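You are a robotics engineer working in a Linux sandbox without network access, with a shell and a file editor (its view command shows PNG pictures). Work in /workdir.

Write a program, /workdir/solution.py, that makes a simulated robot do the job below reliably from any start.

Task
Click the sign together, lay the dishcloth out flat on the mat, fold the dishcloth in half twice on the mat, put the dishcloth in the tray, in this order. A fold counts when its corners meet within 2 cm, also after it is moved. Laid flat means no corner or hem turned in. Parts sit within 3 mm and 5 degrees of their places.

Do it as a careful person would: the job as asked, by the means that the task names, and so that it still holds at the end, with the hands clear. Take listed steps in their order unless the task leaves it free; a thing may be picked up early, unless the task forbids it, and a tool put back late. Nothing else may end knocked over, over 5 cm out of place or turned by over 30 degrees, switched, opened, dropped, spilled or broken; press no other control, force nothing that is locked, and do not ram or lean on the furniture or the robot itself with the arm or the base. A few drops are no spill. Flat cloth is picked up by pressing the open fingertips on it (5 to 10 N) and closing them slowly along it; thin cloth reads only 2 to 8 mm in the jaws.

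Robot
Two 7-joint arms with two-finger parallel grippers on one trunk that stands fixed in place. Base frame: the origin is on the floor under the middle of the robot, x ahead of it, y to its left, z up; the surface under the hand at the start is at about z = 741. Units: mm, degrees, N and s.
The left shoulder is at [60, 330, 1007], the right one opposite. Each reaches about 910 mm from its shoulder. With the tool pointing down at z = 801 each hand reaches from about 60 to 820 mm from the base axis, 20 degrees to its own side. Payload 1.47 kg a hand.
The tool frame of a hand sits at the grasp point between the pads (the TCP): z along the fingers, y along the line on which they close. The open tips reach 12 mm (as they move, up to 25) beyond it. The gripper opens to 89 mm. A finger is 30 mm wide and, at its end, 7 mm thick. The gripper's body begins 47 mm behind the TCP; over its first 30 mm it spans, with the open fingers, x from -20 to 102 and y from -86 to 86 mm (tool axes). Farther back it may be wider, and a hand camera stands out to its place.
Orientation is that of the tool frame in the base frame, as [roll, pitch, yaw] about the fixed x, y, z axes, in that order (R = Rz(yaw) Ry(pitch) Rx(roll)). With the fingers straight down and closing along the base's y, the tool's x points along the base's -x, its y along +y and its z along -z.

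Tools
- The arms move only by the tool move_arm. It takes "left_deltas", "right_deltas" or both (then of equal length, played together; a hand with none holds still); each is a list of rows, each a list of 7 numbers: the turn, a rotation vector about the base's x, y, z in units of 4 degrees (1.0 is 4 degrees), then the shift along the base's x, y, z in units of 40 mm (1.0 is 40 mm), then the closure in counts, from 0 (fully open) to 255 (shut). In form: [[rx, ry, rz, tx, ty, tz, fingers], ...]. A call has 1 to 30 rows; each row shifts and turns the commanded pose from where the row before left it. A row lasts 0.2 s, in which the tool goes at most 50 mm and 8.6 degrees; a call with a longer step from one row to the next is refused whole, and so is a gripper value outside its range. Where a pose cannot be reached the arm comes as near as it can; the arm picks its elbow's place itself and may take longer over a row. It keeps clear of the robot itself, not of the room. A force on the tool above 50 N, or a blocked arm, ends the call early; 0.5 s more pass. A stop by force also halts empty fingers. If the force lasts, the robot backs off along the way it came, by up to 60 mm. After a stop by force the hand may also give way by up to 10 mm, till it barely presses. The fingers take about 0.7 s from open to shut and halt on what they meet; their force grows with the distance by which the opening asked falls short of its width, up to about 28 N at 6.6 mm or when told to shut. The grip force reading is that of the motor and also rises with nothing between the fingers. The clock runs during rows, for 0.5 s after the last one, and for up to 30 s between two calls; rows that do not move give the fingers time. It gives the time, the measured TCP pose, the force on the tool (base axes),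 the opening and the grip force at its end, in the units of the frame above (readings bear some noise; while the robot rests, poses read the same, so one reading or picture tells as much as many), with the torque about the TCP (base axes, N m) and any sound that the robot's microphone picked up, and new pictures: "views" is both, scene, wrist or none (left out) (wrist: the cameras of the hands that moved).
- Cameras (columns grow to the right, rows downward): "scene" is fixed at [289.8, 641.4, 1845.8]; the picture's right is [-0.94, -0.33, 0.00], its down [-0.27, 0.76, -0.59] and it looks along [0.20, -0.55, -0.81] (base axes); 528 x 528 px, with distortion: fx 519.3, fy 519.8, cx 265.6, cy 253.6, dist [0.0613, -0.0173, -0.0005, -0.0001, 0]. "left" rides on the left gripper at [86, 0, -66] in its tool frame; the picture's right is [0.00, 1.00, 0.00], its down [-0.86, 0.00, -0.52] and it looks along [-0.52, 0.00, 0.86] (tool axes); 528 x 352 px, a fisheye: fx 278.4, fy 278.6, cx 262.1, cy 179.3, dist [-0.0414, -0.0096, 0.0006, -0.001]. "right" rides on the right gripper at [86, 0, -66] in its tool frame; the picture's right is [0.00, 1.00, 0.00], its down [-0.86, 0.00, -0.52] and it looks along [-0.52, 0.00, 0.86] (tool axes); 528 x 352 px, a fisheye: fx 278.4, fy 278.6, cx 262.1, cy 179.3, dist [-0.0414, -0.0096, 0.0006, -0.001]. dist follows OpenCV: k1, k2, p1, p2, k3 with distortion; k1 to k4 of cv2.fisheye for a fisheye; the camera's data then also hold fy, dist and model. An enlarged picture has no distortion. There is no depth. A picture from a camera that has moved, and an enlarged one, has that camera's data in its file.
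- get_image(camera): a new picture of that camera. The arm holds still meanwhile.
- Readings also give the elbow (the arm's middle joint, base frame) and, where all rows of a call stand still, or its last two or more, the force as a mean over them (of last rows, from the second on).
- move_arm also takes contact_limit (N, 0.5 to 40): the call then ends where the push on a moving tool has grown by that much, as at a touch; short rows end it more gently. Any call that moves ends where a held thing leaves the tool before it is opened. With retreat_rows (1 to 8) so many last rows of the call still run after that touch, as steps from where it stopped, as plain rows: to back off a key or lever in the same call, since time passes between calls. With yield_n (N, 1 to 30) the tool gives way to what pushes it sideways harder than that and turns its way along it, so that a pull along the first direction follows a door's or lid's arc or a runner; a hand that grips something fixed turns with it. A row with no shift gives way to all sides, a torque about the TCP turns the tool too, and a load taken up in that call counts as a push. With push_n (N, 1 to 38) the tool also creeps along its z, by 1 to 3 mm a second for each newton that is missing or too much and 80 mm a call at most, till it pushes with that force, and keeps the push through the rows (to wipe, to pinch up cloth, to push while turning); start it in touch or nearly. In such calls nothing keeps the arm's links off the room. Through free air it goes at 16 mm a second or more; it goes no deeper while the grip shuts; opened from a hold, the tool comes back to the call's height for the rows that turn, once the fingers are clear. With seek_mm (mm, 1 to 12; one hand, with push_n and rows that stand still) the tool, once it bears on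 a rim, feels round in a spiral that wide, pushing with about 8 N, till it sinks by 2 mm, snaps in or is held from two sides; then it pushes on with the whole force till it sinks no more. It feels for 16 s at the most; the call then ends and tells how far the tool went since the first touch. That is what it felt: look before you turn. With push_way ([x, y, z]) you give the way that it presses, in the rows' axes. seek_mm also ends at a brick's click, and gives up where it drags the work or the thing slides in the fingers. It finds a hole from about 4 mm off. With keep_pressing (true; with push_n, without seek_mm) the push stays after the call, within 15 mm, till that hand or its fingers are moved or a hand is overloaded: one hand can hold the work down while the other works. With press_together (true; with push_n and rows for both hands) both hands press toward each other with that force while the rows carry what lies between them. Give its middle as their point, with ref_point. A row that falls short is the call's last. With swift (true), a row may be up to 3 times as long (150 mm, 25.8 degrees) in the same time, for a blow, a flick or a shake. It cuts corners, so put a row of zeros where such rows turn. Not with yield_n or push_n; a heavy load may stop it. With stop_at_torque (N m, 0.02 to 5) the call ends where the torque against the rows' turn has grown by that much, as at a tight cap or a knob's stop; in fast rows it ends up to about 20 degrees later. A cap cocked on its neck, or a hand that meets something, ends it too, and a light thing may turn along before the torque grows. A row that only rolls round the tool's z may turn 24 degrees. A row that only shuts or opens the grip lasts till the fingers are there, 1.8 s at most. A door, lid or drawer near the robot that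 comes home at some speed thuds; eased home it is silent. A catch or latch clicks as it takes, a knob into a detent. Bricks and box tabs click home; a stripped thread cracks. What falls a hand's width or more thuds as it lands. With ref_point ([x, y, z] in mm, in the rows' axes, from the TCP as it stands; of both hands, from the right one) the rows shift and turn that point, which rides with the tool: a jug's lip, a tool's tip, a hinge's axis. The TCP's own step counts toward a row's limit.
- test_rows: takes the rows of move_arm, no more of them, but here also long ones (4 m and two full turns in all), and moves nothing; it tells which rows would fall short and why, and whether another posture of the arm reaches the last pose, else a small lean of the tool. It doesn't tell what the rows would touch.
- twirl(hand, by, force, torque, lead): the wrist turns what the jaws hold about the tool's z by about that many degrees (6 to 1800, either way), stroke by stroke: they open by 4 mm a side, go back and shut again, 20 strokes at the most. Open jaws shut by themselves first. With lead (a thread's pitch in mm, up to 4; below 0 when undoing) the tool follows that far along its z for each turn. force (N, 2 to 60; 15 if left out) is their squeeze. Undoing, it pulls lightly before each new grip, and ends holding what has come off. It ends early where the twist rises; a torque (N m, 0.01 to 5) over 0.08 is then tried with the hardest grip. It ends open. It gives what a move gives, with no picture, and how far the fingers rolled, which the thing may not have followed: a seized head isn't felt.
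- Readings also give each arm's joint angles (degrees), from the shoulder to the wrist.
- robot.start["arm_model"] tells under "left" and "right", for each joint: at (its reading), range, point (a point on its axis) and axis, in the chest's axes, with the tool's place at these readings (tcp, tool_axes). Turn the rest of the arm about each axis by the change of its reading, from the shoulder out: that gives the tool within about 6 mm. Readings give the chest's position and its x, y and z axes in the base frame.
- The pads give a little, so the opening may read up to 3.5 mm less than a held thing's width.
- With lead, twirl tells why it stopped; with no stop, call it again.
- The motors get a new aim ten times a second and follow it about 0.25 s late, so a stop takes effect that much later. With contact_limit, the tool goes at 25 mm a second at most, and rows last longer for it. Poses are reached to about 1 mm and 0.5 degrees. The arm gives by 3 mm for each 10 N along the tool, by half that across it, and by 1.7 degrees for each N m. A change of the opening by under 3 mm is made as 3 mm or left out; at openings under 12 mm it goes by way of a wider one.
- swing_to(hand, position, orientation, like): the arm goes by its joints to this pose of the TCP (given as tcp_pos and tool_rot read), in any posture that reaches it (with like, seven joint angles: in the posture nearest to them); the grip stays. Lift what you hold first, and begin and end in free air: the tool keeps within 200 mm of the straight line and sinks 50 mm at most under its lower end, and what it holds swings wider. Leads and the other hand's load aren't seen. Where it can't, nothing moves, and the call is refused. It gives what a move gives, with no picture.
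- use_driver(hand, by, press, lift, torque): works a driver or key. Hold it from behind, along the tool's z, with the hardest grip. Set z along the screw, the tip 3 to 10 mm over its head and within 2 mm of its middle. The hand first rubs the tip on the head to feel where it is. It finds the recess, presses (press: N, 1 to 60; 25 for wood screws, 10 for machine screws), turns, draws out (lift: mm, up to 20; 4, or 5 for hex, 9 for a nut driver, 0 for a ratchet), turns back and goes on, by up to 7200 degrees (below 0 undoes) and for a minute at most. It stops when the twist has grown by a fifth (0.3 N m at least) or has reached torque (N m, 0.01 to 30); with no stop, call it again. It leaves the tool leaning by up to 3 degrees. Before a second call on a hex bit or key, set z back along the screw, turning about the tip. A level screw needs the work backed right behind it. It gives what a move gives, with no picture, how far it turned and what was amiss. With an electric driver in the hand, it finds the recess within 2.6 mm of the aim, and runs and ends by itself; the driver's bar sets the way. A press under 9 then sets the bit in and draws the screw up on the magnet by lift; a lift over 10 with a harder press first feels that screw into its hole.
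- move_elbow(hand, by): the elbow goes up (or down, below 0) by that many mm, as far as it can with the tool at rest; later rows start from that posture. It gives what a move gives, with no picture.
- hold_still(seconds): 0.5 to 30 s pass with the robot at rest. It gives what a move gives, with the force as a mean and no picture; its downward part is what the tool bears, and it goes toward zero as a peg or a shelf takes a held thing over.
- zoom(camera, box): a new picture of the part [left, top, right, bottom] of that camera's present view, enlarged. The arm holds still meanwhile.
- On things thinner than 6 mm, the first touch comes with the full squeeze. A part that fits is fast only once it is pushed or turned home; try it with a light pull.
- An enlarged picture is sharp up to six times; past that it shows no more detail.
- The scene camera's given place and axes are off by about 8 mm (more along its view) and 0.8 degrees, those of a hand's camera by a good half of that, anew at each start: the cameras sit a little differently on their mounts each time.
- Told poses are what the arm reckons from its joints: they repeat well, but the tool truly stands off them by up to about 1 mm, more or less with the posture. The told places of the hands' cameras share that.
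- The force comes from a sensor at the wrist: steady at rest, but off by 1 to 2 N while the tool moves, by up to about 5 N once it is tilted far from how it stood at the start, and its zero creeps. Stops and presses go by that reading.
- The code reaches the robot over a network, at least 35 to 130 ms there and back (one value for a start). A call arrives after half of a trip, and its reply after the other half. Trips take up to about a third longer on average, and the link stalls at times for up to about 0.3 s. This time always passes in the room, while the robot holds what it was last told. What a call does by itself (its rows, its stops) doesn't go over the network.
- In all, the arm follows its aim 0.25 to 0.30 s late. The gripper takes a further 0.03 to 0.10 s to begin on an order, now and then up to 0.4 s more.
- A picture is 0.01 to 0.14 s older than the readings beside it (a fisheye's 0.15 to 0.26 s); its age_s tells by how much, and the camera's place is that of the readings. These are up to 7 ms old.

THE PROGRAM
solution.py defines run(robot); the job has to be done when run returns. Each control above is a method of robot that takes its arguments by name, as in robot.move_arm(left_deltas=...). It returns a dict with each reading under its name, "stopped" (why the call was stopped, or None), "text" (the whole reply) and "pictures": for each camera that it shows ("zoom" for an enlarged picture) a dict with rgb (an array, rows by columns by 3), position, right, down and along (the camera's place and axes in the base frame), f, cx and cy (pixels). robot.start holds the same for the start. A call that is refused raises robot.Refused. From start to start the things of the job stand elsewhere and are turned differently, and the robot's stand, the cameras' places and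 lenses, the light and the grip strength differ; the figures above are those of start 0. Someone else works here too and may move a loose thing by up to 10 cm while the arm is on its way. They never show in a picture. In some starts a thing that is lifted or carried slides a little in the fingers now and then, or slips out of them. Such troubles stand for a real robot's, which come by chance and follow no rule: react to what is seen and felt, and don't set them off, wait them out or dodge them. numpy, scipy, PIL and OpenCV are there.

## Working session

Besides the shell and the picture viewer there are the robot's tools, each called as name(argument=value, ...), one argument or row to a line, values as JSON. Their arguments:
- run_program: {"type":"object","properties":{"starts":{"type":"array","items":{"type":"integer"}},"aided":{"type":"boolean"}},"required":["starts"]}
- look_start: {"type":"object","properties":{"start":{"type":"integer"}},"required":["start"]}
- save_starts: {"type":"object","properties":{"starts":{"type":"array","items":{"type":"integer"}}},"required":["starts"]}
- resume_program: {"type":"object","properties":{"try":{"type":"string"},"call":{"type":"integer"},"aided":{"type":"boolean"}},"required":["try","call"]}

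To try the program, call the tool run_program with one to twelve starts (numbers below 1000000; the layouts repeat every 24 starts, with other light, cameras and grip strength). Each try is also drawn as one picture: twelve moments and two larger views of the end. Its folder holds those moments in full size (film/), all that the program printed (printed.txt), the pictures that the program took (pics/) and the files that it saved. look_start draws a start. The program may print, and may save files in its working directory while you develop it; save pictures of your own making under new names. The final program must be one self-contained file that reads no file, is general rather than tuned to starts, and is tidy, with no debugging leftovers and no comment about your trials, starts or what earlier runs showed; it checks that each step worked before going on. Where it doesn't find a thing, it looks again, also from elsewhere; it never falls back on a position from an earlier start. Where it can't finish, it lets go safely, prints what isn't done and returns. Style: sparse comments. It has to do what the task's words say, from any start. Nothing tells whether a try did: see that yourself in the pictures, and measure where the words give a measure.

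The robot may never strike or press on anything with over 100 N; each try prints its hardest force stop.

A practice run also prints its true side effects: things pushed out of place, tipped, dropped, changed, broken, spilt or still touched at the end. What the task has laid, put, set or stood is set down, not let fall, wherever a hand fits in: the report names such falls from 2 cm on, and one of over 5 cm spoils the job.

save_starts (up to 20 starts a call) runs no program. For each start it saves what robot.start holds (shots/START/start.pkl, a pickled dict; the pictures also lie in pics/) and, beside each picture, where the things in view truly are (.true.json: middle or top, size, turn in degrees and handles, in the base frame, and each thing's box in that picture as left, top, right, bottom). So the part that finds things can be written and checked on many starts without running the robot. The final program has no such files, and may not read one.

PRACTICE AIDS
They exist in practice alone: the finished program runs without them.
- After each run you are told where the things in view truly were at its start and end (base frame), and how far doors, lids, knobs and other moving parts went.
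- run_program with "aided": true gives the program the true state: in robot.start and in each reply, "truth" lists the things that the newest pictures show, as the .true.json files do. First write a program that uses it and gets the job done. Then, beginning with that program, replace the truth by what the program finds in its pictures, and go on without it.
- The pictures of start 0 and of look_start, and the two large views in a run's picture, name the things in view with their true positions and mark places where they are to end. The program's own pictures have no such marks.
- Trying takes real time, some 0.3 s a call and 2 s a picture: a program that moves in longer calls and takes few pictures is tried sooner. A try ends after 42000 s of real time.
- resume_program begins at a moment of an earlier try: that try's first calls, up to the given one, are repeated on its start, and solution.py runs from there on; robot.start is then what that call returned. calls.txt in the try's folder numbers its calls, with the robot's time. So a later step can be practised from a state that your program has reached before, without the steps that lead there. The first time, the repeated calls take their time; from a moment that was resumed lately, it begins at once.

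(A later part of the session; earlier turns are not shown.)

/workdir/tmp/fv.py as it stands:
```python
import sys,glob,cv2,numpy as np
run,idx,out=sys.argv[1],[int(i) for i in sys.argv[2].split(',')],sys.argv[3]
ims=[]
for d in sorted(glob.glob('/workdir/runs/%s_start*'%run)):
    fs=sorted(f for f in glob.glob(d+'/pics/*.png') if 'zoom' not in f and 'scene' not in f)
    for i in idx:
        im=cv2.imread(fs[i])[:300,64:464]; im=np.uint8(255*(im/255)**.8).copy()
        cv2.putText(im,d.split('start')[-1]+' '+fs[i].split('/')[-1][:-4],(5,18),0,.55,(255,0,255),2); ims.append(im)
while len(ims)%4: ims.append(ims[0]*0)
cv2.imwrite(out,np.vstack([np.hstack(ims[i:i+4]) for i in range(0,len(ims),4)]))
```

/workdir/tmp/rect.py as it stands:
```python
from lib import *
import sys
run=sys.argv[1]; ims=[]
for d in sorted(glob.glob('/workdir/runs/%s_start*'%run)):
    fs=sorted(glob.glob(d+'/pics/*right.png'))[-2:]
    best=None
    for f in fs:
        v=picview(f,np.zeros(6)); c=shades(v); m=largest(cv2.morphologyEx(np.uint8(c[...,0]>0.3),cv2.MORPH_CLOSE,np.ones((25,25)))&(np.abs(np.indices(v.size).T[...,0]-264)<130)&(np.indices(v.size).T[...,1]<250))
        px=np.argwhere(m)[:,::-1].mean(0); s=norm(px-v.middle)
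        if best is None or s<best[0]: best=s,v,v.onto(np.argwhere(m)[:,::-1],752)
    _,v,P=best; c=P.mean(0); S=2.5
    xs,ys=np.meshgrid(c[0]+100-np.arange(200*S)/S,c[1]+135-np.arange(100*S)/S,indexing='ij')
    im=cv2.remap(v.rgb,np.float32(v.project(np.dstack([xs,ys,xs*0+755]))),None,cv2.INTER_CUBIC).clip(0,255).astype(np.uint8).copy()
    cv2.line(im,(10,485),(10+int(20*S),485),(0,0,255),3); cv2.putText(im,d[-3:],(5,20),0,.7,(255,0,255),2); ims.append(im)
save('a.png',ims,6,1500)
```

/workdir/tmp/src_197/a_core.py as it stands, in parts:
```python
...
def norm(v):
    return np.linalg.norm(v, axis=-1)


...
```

run_program(
  starts=[284,285,286,287,288,289,291,292,293,294,295,296],
)

```text
start 284: the program ran to its end; ended at 991 s after 608 calls; force stops 0; side effects: none; picture: runs/197_start284/film.png
truly, at the start (base frame, mm): card frame middle [681.0, -186.0, 768.0], turned -6.0 degrees; offer card middle [641.0, 204.0, 778.0], turned -94.0 degrees; header clip middle [622.0, 384.0, 755.0], turned 91.0 degrees; sign post middle [790.0, -135.0, 749.0], turned 11.0 degrees; sign post middle [662.0, -80.0, 749.0], turned 113.0 degrees; dishcloth middle [410.0, 331.0, 740.0], its own corners [[216.0, 466.0, 708.0], [216.0, 185.0, 727.0], [615.0, 202.0, 741.0], [599.0, 483.0, 741.0]], 100% lying open; mat top [440.0, -50.0, 741.0], turned -90.0 degrees; show tray top [522.0, -482.0, 744.0], turned -93.0 degrees; card block middle [639.0, 204.0, 750.0], turned -94.0 degrees; sign foot middle [665.0, 50.0, 752.0], turned -90.0 degrees; leaflet middle [822.0, 116.0, 873.0], turned -94.0 degrees; tray middle [522.0, -482.0, 771.0], turned -93.0 degrees
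truly, at the end (base frame, mm): card frame middle [665.0, 50.0, 842.0], turned 90.0 degrees; offer card middle [666.0, 51.0, 860.0], turned -90.0 degrees; header clip middle [666.0, 51.0, 895.0], turned -90.0 degrees; sign post middle [665.0, 82.0, 790.0], turned 140.0 degrees; sign post middle [665.0, 18.0, 790.0], turned 153.0 degrees; dishcloth middle [451.0, -472.0, 749.0], its own corners [[520.0, -378.0, 756.0], [515.0, -377.0, 752.0], [515.0, -375.0, 751.0], [516.0, -378.0, 746.0]], 27% lying open; mat top [440.0, -50.0, 741.0], turned -90.0 degrees; show tray top [522.0, -482.0, 744.0], turned -93.0 degrees; tray middle [522.0, -482.0, 772.0], turned -93.0 degrees
Trying again: the post has been moved.
Done.

start 285: the program ran to its end; ended at 872 s after 530 calls; force stops 0; side effects: none; picture: runs/197_start285/film.png
truly, at the start (base frame, mm): card frame middle [787.0, -276.0, 768.0], turned 92.0 degrees; offer card middle [685.0, 183.0, 778.0], turned -116.0 degrees; header clip middle [790.0, 311.0, 755.0], turned -82.0 degrees; sign post middle [626.0, -139.0, 749.0], turned 47.0 degrees; sign post middle [629.0, -279.0, 749.0], turned -42.0 degrees; dishcloth middle [414.0, 388.0, 740.0], its own corners [[208.0, 456.0, 683.0], [266.0, 192.0, 741.0], [646.0, 324.0, 741.0], [550.0, 588.0, 741.0]], 100% lying open; mat top [440.0, -50.0, 741.0], turned -90.0 degrees; show tray top [554.0, -489.0, 744.0], turned -91.0 degrees; sign foot middle [665.0, 50.0, 752.0], turned -90.0 degrees; tray middle [554.0, -489.0, 771.0], turned -91.0 degrees
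truly, at the end (base frame, mm): card frame middle [665.0, 50.0, 842.0], turned 90.0 degrees; offer card middle [665.0, 50.0, 860.0], turned 90.0 degrees; header clip middle [666.0, 51.0, 895.0], turned -90.0 degrees; sign post middle [665.0, 82.0, 790.0], turned -138.0 degrees; sign post middle [665.0, 18.0, 790.0], turned -144.0 degrees; dishcloth middle [484.0, -483.0, 750.0], its own corners [[542.0, -385.0, 756.0], [538.0, -383.0, 753.0], [542.0, -382.0, 751.0], [544.0, -384.0, 747.0]], 26% lying open; mat top [440.0, -50.0, 741.0], turned -90.0 degrees; show tray top [554.0, -489.0, 744.0], turned -91.0 degrees; tray middle [554.0, -489.0, 772.0], turned -91.0 degrees
Done.

start 286: the program ran to its end; ended at 905 s after 556 calls; force stops 0; side effects: none; picture: runs/197_start286/film.png
truly, at the start (base frame, mm): card frame middle [702.0, -204.0, 768.0], turned -170.0 degrees; offer card middle [639.0, 302.0, 778.0], turned -62.0 degrees; header clip middle [679.0, 409.0, 755.0], turned 107.0 degrees; sign post middle [761.0, -99.0, 749.0], turned -139.0 degrees; sign post middle [645.0, -81.0, 749.0], turned -127.0 degrees; dishcloth middle [405.0, 338.0, 739.0], its own corners [[227.0, 515.0, 731.0], [223.0, 237.0, 686.0], [576.0, 168.0, 742.0], [620.0, 446.0, 741.0]], 100% lying open; mat top [440.0, 0.0, 741.0], turned -90.0 degrees; show tray top [540.0, -423.0, 744.0], turned -98.0 degrees; tray middle [540.0, -423.0, 771.0], turned -98.0 degrees; card block middle [637.0, 301.0, 750.0], turned -62.0 degrees
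truly, at the end (base frame, mm): card frame middle [665.0, 98.0, 842.0], turned -90.0 degrees; offer card middle [665.0, 99.0, 860.0], turned -90.0 degrees; header clip middle [665.0, 99.0, 895.0], turned 90.0 degrees; sign post middle [666.0, 131.0, 790.0], turned -144.0 degrees; sign post middle [665.0, 67.0, 790.0], turned 141.0 degrees; dishcloth middle [465.0, -411.0, 750.0], its own corners [[534.0, -323.0, 758.0], [528.0, -317.0, 751.0], [529.0, -314.0, 749.0], [529.0, -315.0, 747.0]], 27% lying open; mat top [440.0, 0.0, 741.0], turned -90.0 degrees; show tray top [540.0, -423.0, 744.0], turned -98.0 degrees; tray middle [540.0, -423.0, 772.0], turned -98.0 degrees
Trying again: the post was not gripped.
Done.

start 287: the program ran to its end; ended at 947 s after 568 calls; force stops 0; side effects: none; picture: runs/197_start287/film.png
truly, at the start (base frame, mm): card frame middle [769.0, -265.0, 768.0], turned -172.0 degrees; offer card middle [757.0, 193.0, 778.0], turned -61.0 degrees; header clip middle [639.0, 404.0, 755.0], turned -21.0 degrees; sign post middle [698.0, -104.0, 749.0], turned 169.0 degrees; sign post middle [768.0, 85.0, 749.0], turned 62.0 degrees; dishcloth middle [460.0, 263.0, 740.0], its own corners [[267.0, 393.0, 703.0], [269.0, 113.0, 731.0], [666.0, 141.0, 741.0], [633.0, 399.0, 772.0]], 100% lying open; mat top [490.0, -50.0, 741.0], turned -90.0 degrees; show tray top [537.0, -486.0, 744.0], turned -103.0 degrees; tray middle [537.0, -486.0, 771.0], turned -103.0 degrees
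truly, at the end (base frame, mm): card frame middle [715.0, 49.0, 842.0], turned -89.0 degrees; offer card middle [714.0, 49.0, 860.0], turned -89.0 degrees; header clip middle [713.0, 49.0, 895.0], turned -89.0 degrees; sign post middle [715.0, 82.0, 790.0], turned -149.0 degrees; sign post middle [715.0, 18.0, 790.0], turned -134.0 degrees; dishcloth middle [469.0, -462.0, 749.0], its own corners [[550.0, -378.0, 755.0], [543.0, -376.0, 756.0], [544.0, -375.0, 755.0], [546.0, -379.0, 748.0]], 27% lying open; mat top [490.0, -50.0, 741.0], turned -90.0 degrees; show tray top [537.0, -485.0, 744.0], turned -103.0 degrees; tray middle [537.0, -485.0, 772.0], turned -103.0 degrees
Done.

start 288: the program ran to its end; ended at 1032 s after 636 calls; force stops 0; side effects: none; picture: runs/197_start288/film.png
truly, at the start (base frame, mm): card frame middle [678.0, -317.0, 769.0], turned -164.0 degrees; offer card middle [693.0, 149.0, 778.0], turned -87.0 degrees; header clip middle [689.0, 272.0, 755.0], turned 82.0 degrees; sign post middle [685.0, -209.0, 749.0], turned 176.0 degrees; sign post middle [670.0, -111.0, 749.0], turned 98.0 degrees; dishcloth middle [458.0, 253.0, 739.0], its own corners [[316.0, 462.0, 741.0], [273.0, 199.0, 674.0], [592.0, 52.0, 742.0], [691.0, 315.0, 741.0]], 100% lying open; mat top [490.0, -100.0, 741.0], turned -90.0 degrees; show tray top [545.0, -543.0, 744.0], turned -80.0 degrees
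truly, at the end (base frame, mm): card frame middle [716.0, -1.0, 842.0], turned -91.0 degrees; offer card middle [715.0, 0.0, 860.0], turned -91.0 degrees; header clip middle [715.0, 0.0, 895.0], turned 90.0 degrees; sign post middle [715.0, -33.0, 790.0], turned -9.0 degrees; sign post middle [716.0, 31.0, 790.0], turned -138.0 degrees; dishcloth middle [577.0, -529.0, 750.0], its own corners [[626.0, -425.0, 758.0], [622.0, -426.0, 755.0], [623.0, -423.0, 754.0], [625.0, -426.0, 749.0]], 27% lying open; mat top [490.0, -100.0, 741.0], turned -90.0 degrees; show tray top [545.0, -542.0, 744.0], turned -80.0 degrees; tray middle [545.0, -542.0, 772.0], turned -80.0 degrees
Trying again: the post was not gripped.
Trying again: the foot has been moved.
Done.

start 289: the program ran to its end; ended at 1042 s after 629 calls; force stops 0; side effects: none; picture: runs/197_start289/film.png
truly, at the start (base frame, mm): card frame middle [697.0, -111.0, 769.0], turned 155.0 degrees; offer card middle [720.0, 269.0, 778.0], turned -76.0 degrees; header clip middle [720.0, 394.0, 755.0], turned -136.0 degrees; sign post middle [685.0, 221.0, 750.0], turned -93.0 degrees; sign post middle [765.0, 160.0, 749.0], turned -97.0 degrees; dishcloth middle [477.0, 346.0, 741.0], its own corners [[274.0, 496.0, 736.0], [271.0, 214.0, 738.0], [672.0, 204.0, 741.0], [676.0, 479.0, 741.0]], 100% lying open; mat top [490.0, 0.0, 741.0], turned -90.0 degrees; show tray top [533.0, -393.0, 744.0], turned -91.0 degrees; card block middle [718.0, 269.0, 750.0], turned -76.0 degrees
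truly, at the end (base frame, mm): card frame middle [715.0, 99.0, 842.0], turned 90.0 degrees; offer card middle [716.0, 100.0, 860.0], turned -90.0 degrees; header clip middle [717.0, 98.0, 895.0], turned 90.0 degrees; sign post middle [715.0, 68.0, 790.0], turned -158.0 degrees; sign post middle [715.0, 132.0, 790.0], turned -178.0 degrees; dishcloth middle [482.0, -391.0, 751.0], its own corners [[549.0, -298.0, 755.0], [546.0, -299.0, 749.0], [545.0, -291.0, 747.0], [546.0, -296.0, 745.0]], 26% lying open; mat top [490.0, 0.0, 741.0], turned -90.0 degrees; show tray top [533.0, -393.0, 744.0], turned -91.0 degrees; tray middle [533.0, -393.0, 771.0], turned -91.0 degrees
Trying again: the left arm was stopped: stopped (left hand): the held thing left the tool; the commanded pose is now the measured one.
Trying again: the frame slipped out of the fingers.
Done.

start 291: the program ran to its end; ended at 915 s after 557 calls; force stops 0; side effects: none; picture: runs/197_start291/film.png
truly, at the start (base frame, mm): card frame middle [620.0, -316.0, 769.0], turned -156.0 degrees; offer card middle [679.0, 106.0, 778.0], turned -88.0 degrees; header clip middle [637.0, 122.0, 755.0], turned -90.0 degrees; sign post middle [657.0, -143.0, 749.0], turned 165.0 degrees; sign post middle [663.0, -226.0, 749.0], turned -94.0 degrees; dishcloth middle [408.0, 213.0, 740.0], its own corners [[218.0, 345.0, 702.0], [217.0, 64.0, 725.0], [614.0, 87.0, 741.0], [593.0, 368.0, 741.0]], 100% lying open; mat top [440.0, -150.0, 741.0], turned -90.0 degrees; show tray top [544.0, -545.0, 744.0], turned -101.0 degrees; sign foot middle [665.0, -50.0, 752.0], turned -90.0 degrees
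truly, at the end (base frame, mm): card frame middle [664.0, -50.0, 842.0], turned -90.0 degrees; offer card middle [665.0, -50.0, 860.0], turned -90.0 degrees; header clip middle [665.0, -49.0, 895.0], turned 90.0 degrees; sign post middle [665.0, -82.0, 790.0], turned -146.0 degrees; sign post middle [665.0, -18.0, 790.0], turned -151.0 degrees; dishcloth middle [475.0, -523.0, 750.0], its own corners [[540.0, -429.0, 758.0], [537.0, -430.0, 754.0], [542.0, -432.0, 753.0], [545.0, -434.0, 749.0]], 27% lying open; mat top [440.0, -150.0, 741.0], turned -90.0 degrees; show tray top [544.0, -542.0, 744.0], turned -101.0 degrees; tray middle [544.0, -542.0, 772.0], turned -101.0 degrees
Done.

start 292: the program ran to its end; ended at 844 s after 522 calls; force stops 0; side effects: none; picture: runs/197_start292/film.png
truly, at the start (base frame, mm): card frame middle [619.0, -209.0, 769.0], turned 18.0 degrees; offer card middle [644.0, 78.0, 778.0], turned -92.0 degrees; header clip middle [706.0, 148.0, 755.0], turned 96.0 degrees; sign post middle [659.0, -328.0, 749.0], turned 115.0 degrees; sign post middle [742.0, -320.0, 749.0], turned -153.0 degrees; dishcloth middle [402.0, 270.0, 739.0], its own corners [[249.0, 472.0, 741.0], [223.0, 204.0, 671.0], [547.0, 77.0, 742.0], [631.0, 345.0, 741.0]], 100% lying open; mat top [440.0, -150.0, 741.0], turned -90.0 degrees; show tray top [490.0, -585.0, 744.0], turned -92.0 degrees; card block middle [642.0, 78.0, 750.0], turned -92.0 degrees; sign foot middle [665.0, -50.0, 752.0], turned -90.0 degrees; leaflet middle [859.0, 28.0, 873.0], turned -92.0 degrees
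truly, at the end (base frame, mm): card frame middle [664.0, -50.0, 842.0], turned 90.0 degrees; offer card middle [665.0, -49.0, 860.0], turned -90.0 degrees; header clip middle [666.0, -49.0, 895.0], turned 91.0 degrees; sign post middle [665.0, -82.0, 790.0], turned -146.0 degrees; sign post middle [665.0, -18.0, 790.0], turned -141.0 degrees; dishcloth middle [432.0, -571.0, 750.0], its own corners [[501.0, -479.0, 758.0], [500.0, -483.0, 753.0], [499.0, -477.0, 753.0], [501.0, -479.0, 750.0]], 27% lying open; mat top [440.0, -150.0, 741.0], turned -90.0 degrees; show tray top [490.0, -585.0, 744.0], turned -92.0 degrees; tray middle [490.0, -585.0, 772.0], turned -92.0 degrees
Done.

start 293: the program ran to its end; ended at 873 s after 557 calls; force stops 0; side effects: none; picture: runs/197_start293/film.png
truly, at the start (base frame, mm): card frame middle [683.0, -55.0, 768.0], turned -178.0 degrees; offer card middle [697.0, 162.0, 778.0], turned -103.0 degrees; header clip middle [634.0, 251.0, 755.0], turned 95.0 degrees; sign post middle [738.0, -223.0, 749.0], turned 125.0 degrees; sign post middle [677.0, -166.0, 749.0], turned -86.0 degrees; dishcloth middle [400.0, 307.0, 739.0], its own corners [[221.0, 406.0, 675.0], [227.0, 132.0, 738.0], [622.0, 213.0, 741.0], [561.0, 488.0, 741.0]], 100% lying open; mat top [440.0, -50.0, 741.0], turned -90.0 degrees; show tray top [524.0, -487.0, 744.0], turned -81.0 degrees; card block middle [696.0, 162.0, 750.0], turned -103.0 degrees; sign foot middle [665.0, 50.0, 752.0], turned -90.0 degrees
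truly, at the end (base frame, mm): card frame middle [664.0, 50.0, 842.0], turned -89.0 degrees; offer card middle [664.0, 51.0, 860.0], turned -89.0 degrees; header clip middle [665.0, 51.0, 895.0], turned 91.0 degrees; sign post middle [665.0, 17.0, 790.0], turned -170.0 degrees; sign post middle [664.0, 81.0, 790.0], turned -149.0 degrees; dishcloth middle [520.0, -484.0, 749.0], its own corners [[571.0, -384.0, 759.0], [560.0, -375.0, 751.0], [563.0, -375.0, 750.0], [568.0, -380.0, 745.0]], 27% lying open; mat top [440.0, -50.0, 741.0], turned -90.0 degrees; show tray top [524.0, -487.0, 744.0], turned -81.0 degrees; tray middle [524.0, -487.0, 771.0], turned -81.0 degrees
Done.

start 294: the program ran to its end; ended at 962 s after 597 calls; force stops 0; side effects: none; picture: runs/197_start294/film.png
truly, at the start (base frame, mm): card frame middle [730.0, -184.0, 768.0], turned 11.0 degrees; offer card middle [705.0, 273.0, 778.0], turned -88.0 degrees; header clip middle [632.0, 271.0, 755.0], turned 58.0 degrees; sign post middle [732.0, 163.0, 749.0], turned -108.0 degrees; sign post middle [698.0, 32.0, 749.0], turned -12.0 degrees; dishcloth middle [421.0, 375.0, 740.0], its own corners [[241.0, 553.0, 741.0], [213.0, 275.0, 709.0], [593.0, 205.0, 742.0], [638.0, 483.0, 741.0]], 100% lying open; mat top [440.0, 50.0, 741.0], turned -90.0 degrees; show tray top [476.0, -394.0, 744.0], turned -90.0 degrees; sign foot middle [665.0, 150.0, 752.0], turned -90.0 degrees
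truly, at the end (base frame, mm): card frame middle [665.0, 150.0, 842.0], turned 90.0 degrees; offer card middle [665.0, 150.0, 860.0], turned -90.0 degrees; header clip middle [666.0, 150.0, 895.0], turned -90.0 degrees; sign post middle [665.0, 118.0, 790.0], turned 158.0 degrees; sign post middle [665.0, 182.0, 790.0], turned 159.0 degrees; dishcloth middle [447.0, -383.0, 749.0], its own corners [[522.0, -297.0, 756.0], [516.0, -285.0, 756.0], [509.0, -287.0, 752.0], [512.0, -293.0, 745.0]], 28% lying open; mat top [440.0, 50.0, 741.0], turned -90.0 degrees; show tray top [476.0, -394.0, 744.0], turned -90.0 degrees; tray middle [476.0, -394.0, 771.0], turned -90.0 degrees
Done.

start 295: the program ran to its end; ended at 884 s after 539 calls; force stops 0; side effects: none; picture: runs/197_start295/film.png
truly, at the start (base frame, mm): card frame middle [712.0, -244.0, 768.0], turned 175.0 degrees; offer card middle [581.0, 219.0, 778.0], turned -60.0 degrees; header clip middle [592.0, 334.0, 755.0], turned -137.0 degrees; sign post middle [651.0, -147.0, 749.0], turned -98.0 degrees; sign post middle [597.0, -94.0, 749.0], turned 95.0 degrees; dishcloth middle [361.0, 337.0, 739.0], its own corners [[212.0, 542.0, 741.0], [173.0, 276.0, 679.0], [502.0, 141.0, 742.0], [592.0, 407.0, 741.0]], 100% lying open; mat top [390.0, -50.0, 741.0], turned -90.0 degrees; show tray top [499.0, -434.0, 744.0], turned -95.0 degrees; card block middle [579.0, 218.0, 750.0], turned -60.0 degrees; sign foot middle [615.0, 50.0, 752.0], turned -90.0 degrees; tray middle [499.0, -434.0, 771.0], turned -95.0 degrees
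truly, at the end (base frame, mm): card frame middle [615.0, 50.0, 842.0], turned 90.0 degrees; offer card middle [615.0, 49.0, 860.0], turned -90.0 degrees; header clip middle [617.0, 50.0, 895.0], turned 91.0 degrees; sign post middle [615.0, 18.0, 790.0], turned -150.0 degrees; sign post middle [615.0, 82.0, 790.0], turned -150.0 degrees; dishcloth middle [430.0, -420.0, 750.0], its own corners [[490.0, -322.0, 759.0], [483.0, -322.0, 757.0], [486.0, -323.0, 756.0], [485.0, -326.0, 750.0]], 27% lying open; mat top [390.0, -50.0, 741.0], turned -90.0 degrees; show tray top [499.0, -433.0, 744.0], turned -95.0 degrees; tray middle [499.0, -433.0, 772.0], turned -95.0 degrees
Done.

start 296: the program ran to its end; ended at 938 s after 602 calls; force stops 0; side effects: none; picture: runs/197_start296/film.png
truly, at the start (base frame, mm): card frame middle [684.0, -127.0, 768.0], turned -114.0 degrees; offer card middle [679.0, 257.0, 778.0], turned -88.0 degrees; header clip middle [702.0, 403.0, 755.0], turned 6.0 degrees; sign post middle [610.0, 261.0, 749.0], turned -27.0 degrees; sign post middle [803.0, -183.0, 749.0], turned 130.0 degrees; dishcloth middle [409.0, 314.0, 740.0], its own corners [[273.0, 526.0, 741.0], [222.0, 265.0, 677.0], [545.0, 121.0, 742.0], [633.0, 347.0, 741.0]], 97% lying open; mat top [440.0, 0.0, 741.0], turned -90.0 degrees; show tray top [522.0, -421.0, 744.0], turned -87.0 degrees; sign foot middle [665.0, 100.0, 752.0], turned -90.0 degrees; card block middle [677.0, 256.0, 750.0], turned -88.0 degrees; leaflet middle [853.0, 93.0, 873.0], turned -90.0 degrees; tray middle [522.0, -421.0, 771.0], turned -87.0 degrees
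truly, at the end (base frame, mm): card frame middle [665.0, 98.0, 842.0], turned -90.0 degrees; offer card middle [664.0, 99.0, 860.0], turned -90.0 degrees; header clip middle [664.0, 99.0, 895.0], turned -90.0 degrees; sign post middle [665.0, 67.0, 790.0], turned 159.0 degrees; sign post middle [665.0, 131.0, 790.0], turned -127.0 degrees; dishcloth middle [466.0, -414.0, 750.0], its own corners [[532.0, -320.0, 755.0], [524.0, -308.0, 762.0], [522.0, -316.0, 747.0], [523.0, -322.0, 745.0]], 27% lying open; mat top [440.0, 0.0, 741.0], turned -90.0 degrees; show tray top [522.0, -421.0, 744.0], turned -87.0 degrees; tray middle [522.0, -421.0, 771.0], turned -87.0 degrees
Done.
```

```bash
cd /workdir; cat > tmp/sp197.py <<'E'
import numpy as np, itertools
C={284:[[520,-378,756],[515,-377,752],[515,-375,751],[516,-378,746]],
285:[[542,-385,756],[538,-383,753],[542,-382,751],[544,-384,747]],
286:[[534,-323,758],[528,-317,751],[529,-314,749],[529,-315,747]],
287:[[550,-378,755],[543,-376,756],[544,-375,755],[546,-379,748]],
288:[[626,-425,758],[622,-426,755],[623,-423,754],[625,-426,749]],
289:[[549,-298,755],[546,-299,749],[545,-291,747],[546,-296,745]],
291:[[540,-429,758],[537,-430,754],[542,-432,753],[545,-434,749]],
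292:[[501,-479,758],[500,-483,753],[499,-477,753],[501,-479,750]],
293:[[571,-384,759],[560,-375,751],[563,-375,750],[568,-380,745]],
294:[[522,-297,756],[516,-285,756],[509,-287,752],[512,-293,745]],
295:[[490,-322,759],[483,-322,757],[486,-323,756],[485,-326,750]],
296:[[532,-320,755],[524,-308,762],[522,-316,747],[523,-322,745]]}
for k,c in C.items():
    c=np.array(c,float)
    D=np.linalg.norm(c[:,None]-c,axis=2); D2=np.linalg.norm(c[:,None,:2]-c[:,:2],axis=2)
    print(k,'3D %.1f'%D.max(),np.unravel_index(D.argmax(),D.shape),'2D %.1f'%D2.max(),'neighbours',[round(D[i,(i+1)%4],1) for i in range(4)])
E
python3 tmp/sp197.py; cd tmp; python3 rect.py 197; cd ..; python3 tmp/fv.py 197 -17 tmp/b.png; python3 tmp/fv.py 197 -5 tmp/c.png
```

```text
284 3D 10.8 (np.int64(0), np.int64(3)) 2D 5.8 neighbours [np.float64(6.5), np.float64(2.2), np.float64(5.9), np.float64(10.8)]
285 3D 9.3 (np.int64(0), np.int64(3)) 2D 6.1 neighbours [np.float64(5.4), np.float64(4.6), np.float64(4.9), np.float64(9.3)]
286 3D 14.5 (np.int64(0), np.int64(3)) 2D 10.3 neighbours [np.float64(11.0), np.float64(3.7), np.float64(2.2), np.float64(14.5)]
287 3D 9.1 (np.int64(1), np.int64(3)) 2D 7.3 neighbours [np.float64(7.3), np.float64(1.7), np.float64(8.3), np.float64(8.1)]
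288 3D 9.1 (np.int64(0), np.int64(3)) 2D 4.1 neighbours [np.float64(5.1), np.float64(3.3), np.float64(6.2), np.float64(9.1)]
289 3D 11.4 (np.int64(0), np.int64(2)) 2D 8.1 neighbours [np.float64(6.8), np.float64(8.3), np.float64(5.5), np.float64(10.6)]
291 3D 11.4 (np.int64(0), np.int64(3)) 2D 8.9 neighbours [np.float64(5.1), np.float64(5.5), np.float64(5.4), np.float64(11.4)]
292 3D 8.0 (np.int64(0), np.int64(3)) 2D 6.1 neighbours [np.float64(6.5), np.float64(6.1), np.float64(4.1), np.float64(8.0)]
293 3D 16.3 (np.int64(0), np.int64(1)) 2D 14.2 neighbours [np.float64(16.3), np.float64(3.2), np.float64(8.7), np.float64(14.9)]
294 3D 16.9 (np.int64(0), np.int64(2)) 2D 16.4 neighbours [np.float64(13.4), np.float64(8.3), np.float64(9.7), np.float64(15.4)]
295 3D 11.0 (np.int64(0), np.int64(3)) 2D 7.0 neighbours [np.float64(7.3), np.float64(3.3), np.float64(6.8), np.float64(11.0)]
296 3D 22.0 (np.int64(1), np.int64(3)) 2D 14.4 neighbours [np.float64(16.0), np.float64(17.1), np.float64(6.4), np.float64(13.6)]
```

View /workdir/tmp/a.png

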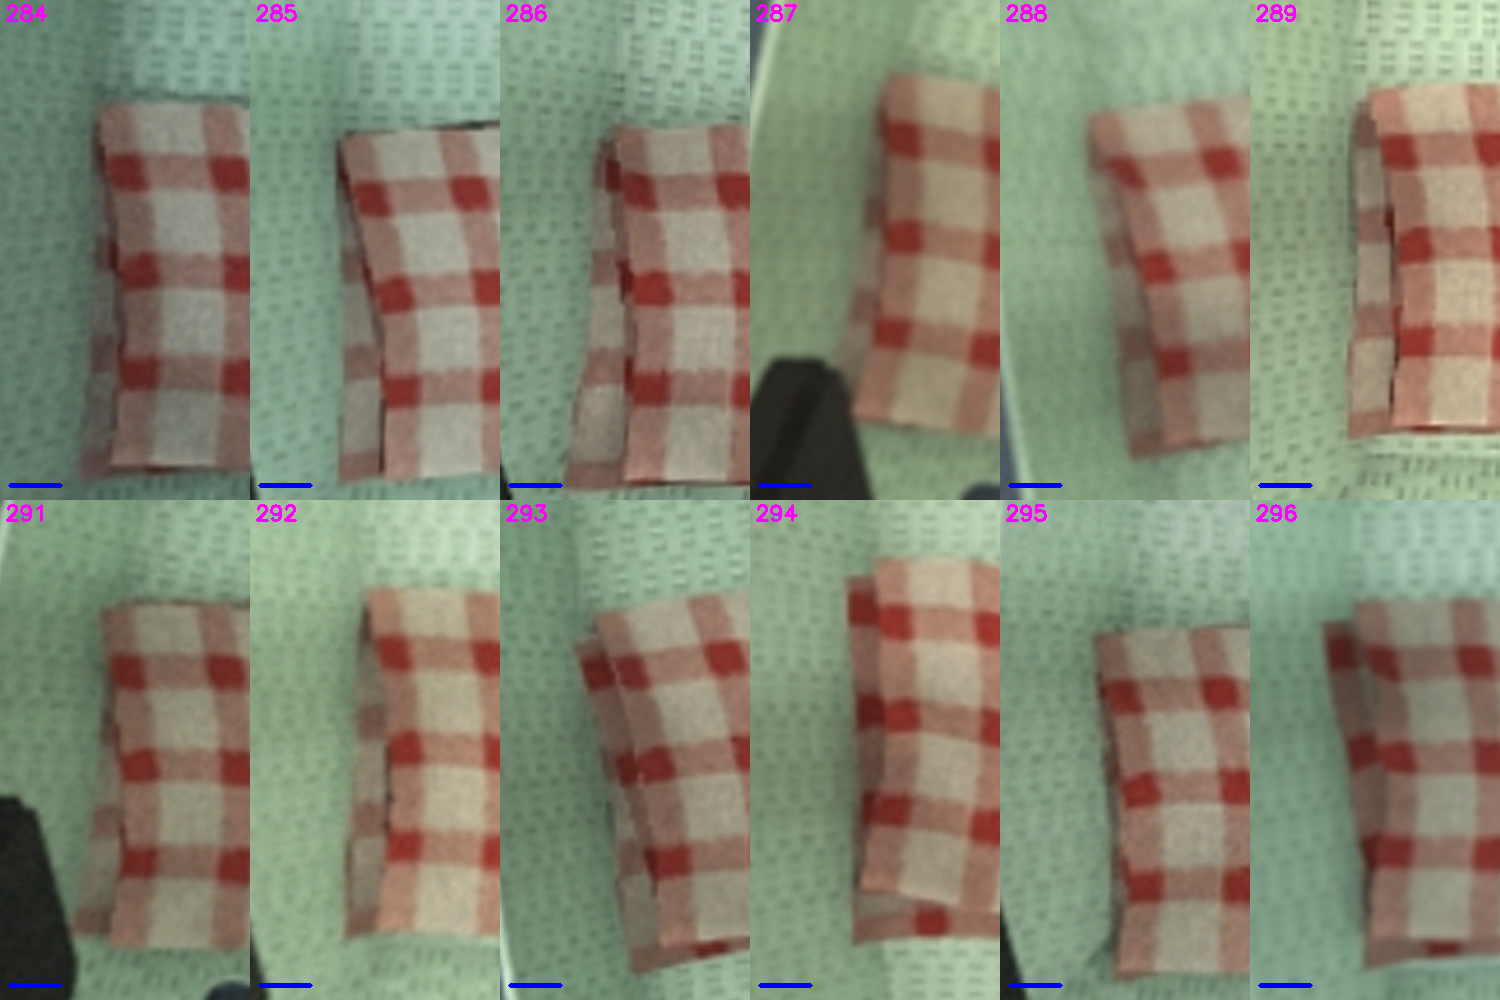

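View /workdir/tmp/b.png

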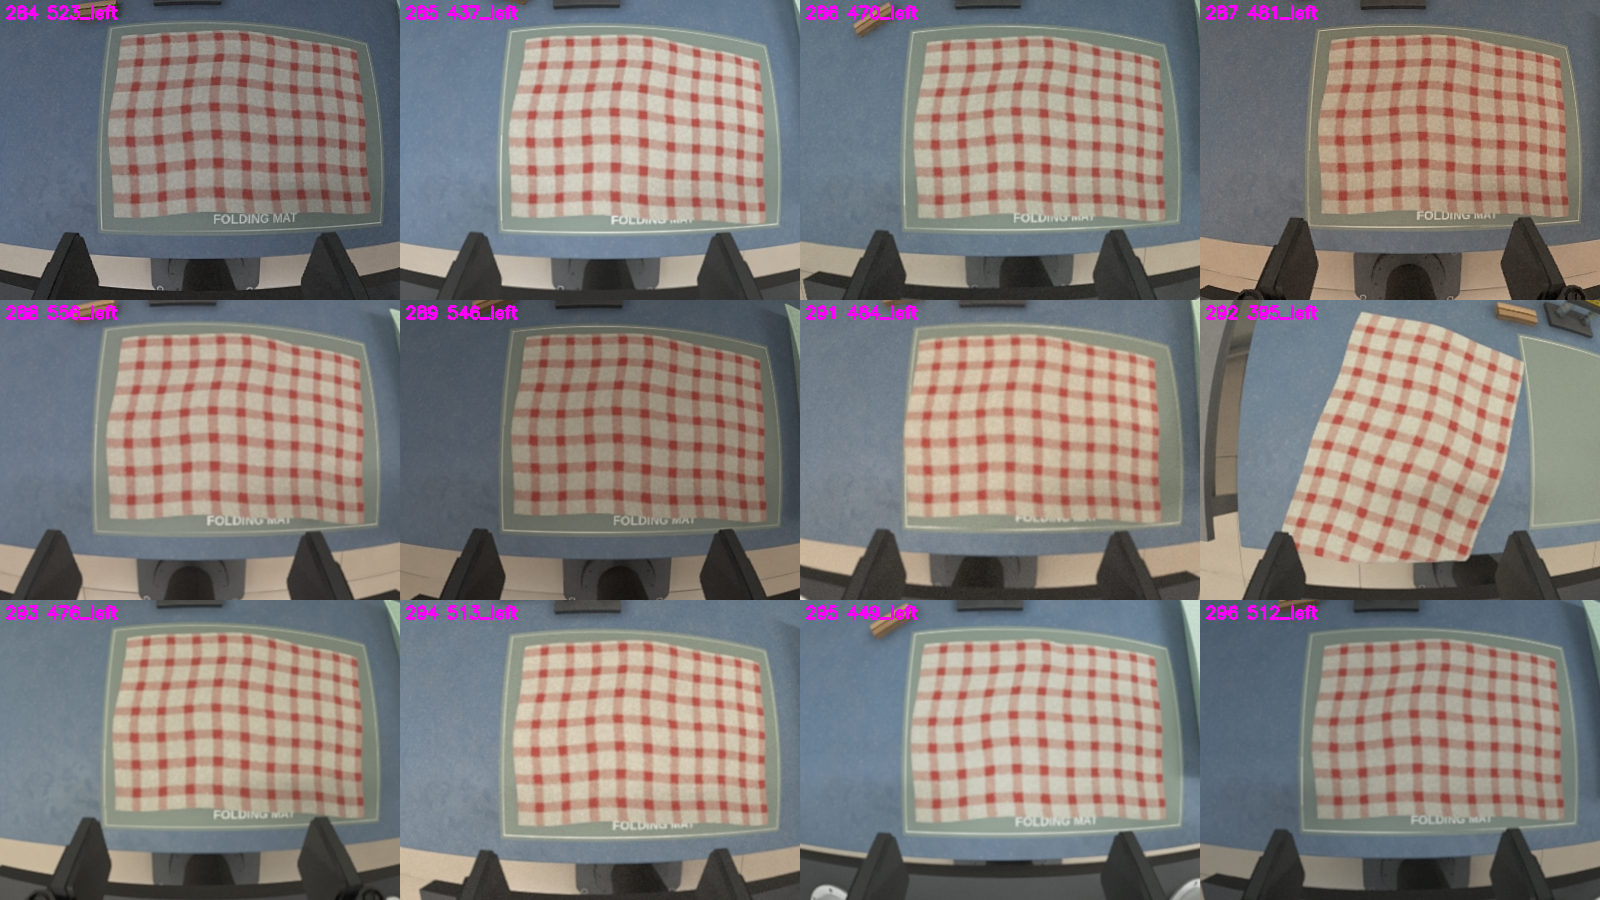

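View /workdir/tmp/c.png

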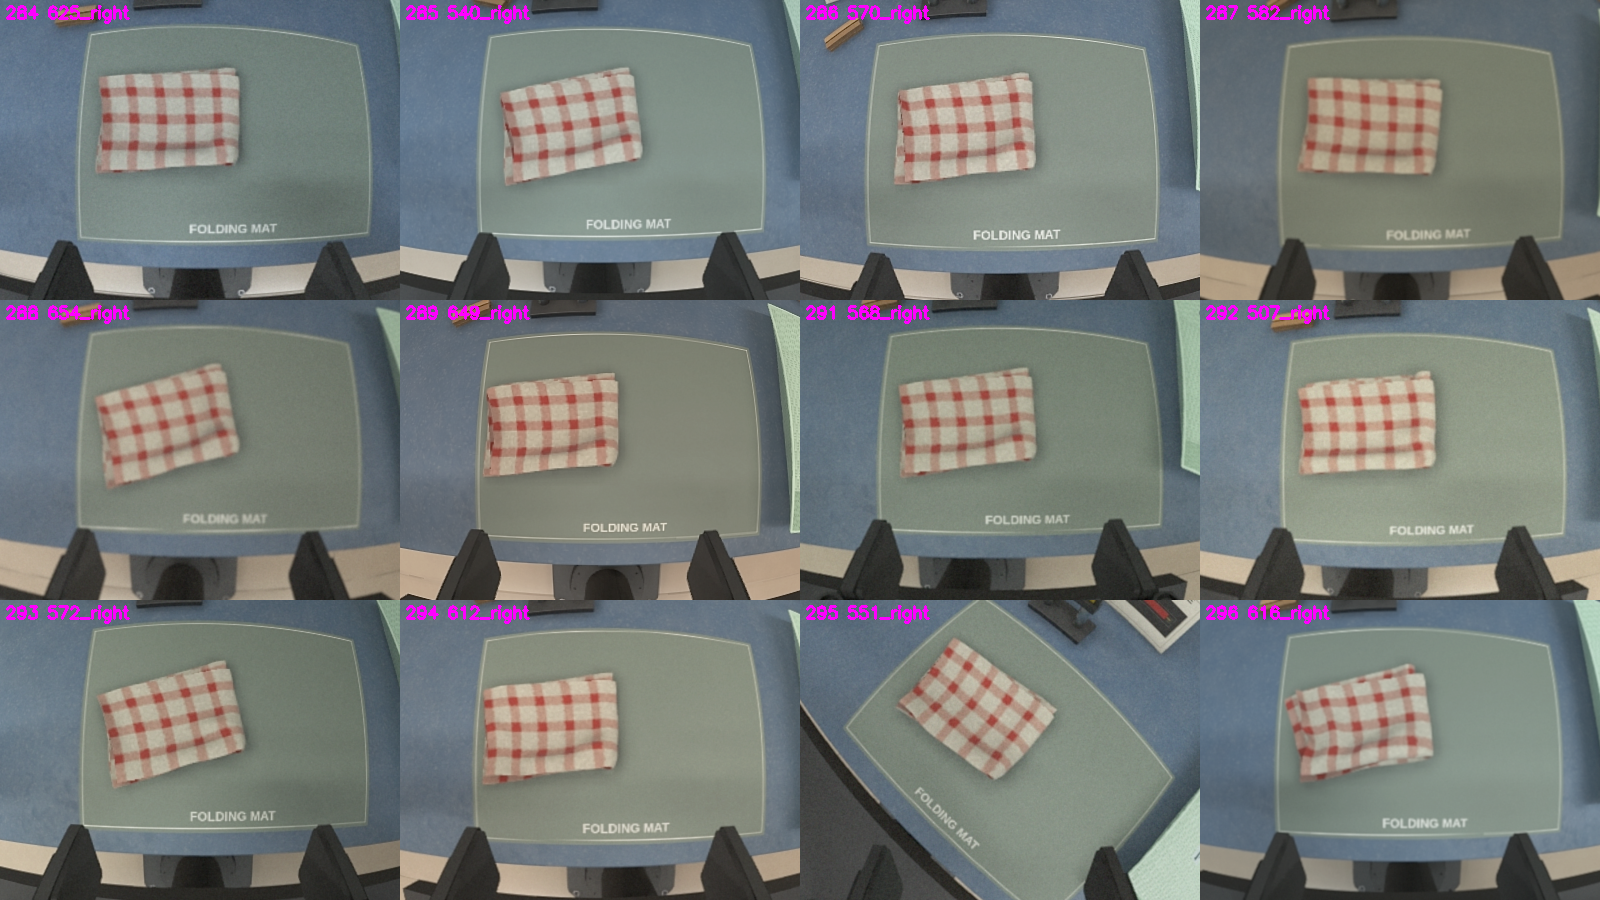

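```bash
cd /workdir; cat dev/e69.py; cat dev/cfgs.txt | tail -15
```

```text
6,+9) spread 11-19; pull slack fix ok
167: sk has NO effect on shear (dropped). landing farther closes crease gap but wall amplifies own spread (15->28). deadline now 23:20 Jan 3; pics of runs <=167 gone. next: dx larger
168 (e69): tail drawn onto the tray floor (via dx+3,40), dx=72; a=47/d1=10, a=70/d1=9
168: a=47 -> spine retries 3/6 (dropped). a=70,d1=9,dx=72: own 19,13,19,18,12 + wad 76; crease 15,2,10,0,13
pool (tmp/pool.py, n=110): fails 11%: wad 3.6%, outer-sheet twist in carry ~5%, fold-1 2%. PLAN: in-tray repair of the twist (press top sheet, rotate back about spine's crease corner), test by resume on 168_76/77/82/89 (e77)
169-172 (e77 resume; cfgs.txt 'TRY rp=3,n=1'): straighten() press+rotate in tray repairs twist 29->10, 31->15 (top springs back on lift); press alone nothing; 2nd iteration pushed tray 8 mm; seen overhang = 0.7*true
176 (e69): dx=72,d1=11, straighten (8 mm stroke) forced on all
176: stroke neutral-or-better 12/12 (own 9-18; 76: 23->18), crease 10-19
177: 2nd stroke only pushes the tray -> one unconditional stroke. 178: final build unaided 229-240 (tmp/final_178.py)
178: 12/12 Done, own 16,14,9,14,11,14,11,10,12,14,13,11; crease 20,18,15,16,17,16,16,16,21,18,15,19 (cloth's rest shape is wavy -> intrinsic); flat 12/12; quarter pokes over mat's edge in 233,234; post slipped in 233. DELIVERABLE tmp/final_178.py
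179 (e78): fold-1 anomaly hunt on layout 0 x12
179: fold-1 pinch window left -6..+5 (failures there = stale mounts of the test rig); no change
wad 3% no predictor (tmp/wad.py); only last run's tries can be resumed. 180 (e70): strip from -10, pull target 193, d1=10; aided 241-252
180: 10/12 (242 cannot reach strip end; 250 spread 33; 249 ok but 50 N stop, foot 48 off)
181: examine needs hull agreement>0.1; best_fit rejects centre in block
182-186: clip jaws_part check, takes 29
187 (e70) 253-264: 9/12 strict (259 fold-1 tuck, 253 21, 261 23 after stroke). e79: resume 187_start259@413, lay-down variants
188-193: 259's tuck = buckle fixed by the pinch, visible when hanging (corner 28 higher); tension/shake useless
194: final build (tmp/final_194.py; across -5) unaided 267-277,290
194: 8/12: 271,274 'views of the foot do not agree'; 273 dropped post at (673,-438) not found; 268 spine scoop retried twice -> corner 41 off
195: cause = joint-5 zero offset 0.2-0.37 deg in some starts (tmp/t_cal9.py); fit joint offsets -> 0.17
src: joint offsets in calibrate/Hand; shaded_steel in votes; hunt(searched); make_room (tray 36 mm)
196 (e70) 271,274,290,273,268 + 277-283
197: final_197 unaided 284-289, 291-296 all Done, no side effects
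def run(robot):
    global QUIET; c=CFG; QUIET=True
    rig=recall(robot); keep(rig); rig.left_to_do=collections.defaultdict(int,{"putting the cloth in the tray":0})
    line=[l for l in open('/workdir/dev/cfgs.txt') if l.startswith(('%d '%rig.layout,'* '))][0].split(' ',1)[1].strip(); dbg2('CFG',line)
    c.update(eval('dict(%s)'%line))
    try: do_cloth(rig)
    except (Failed,Hopeless) as why: print('FAILED',why); peek(rig,'end')
```

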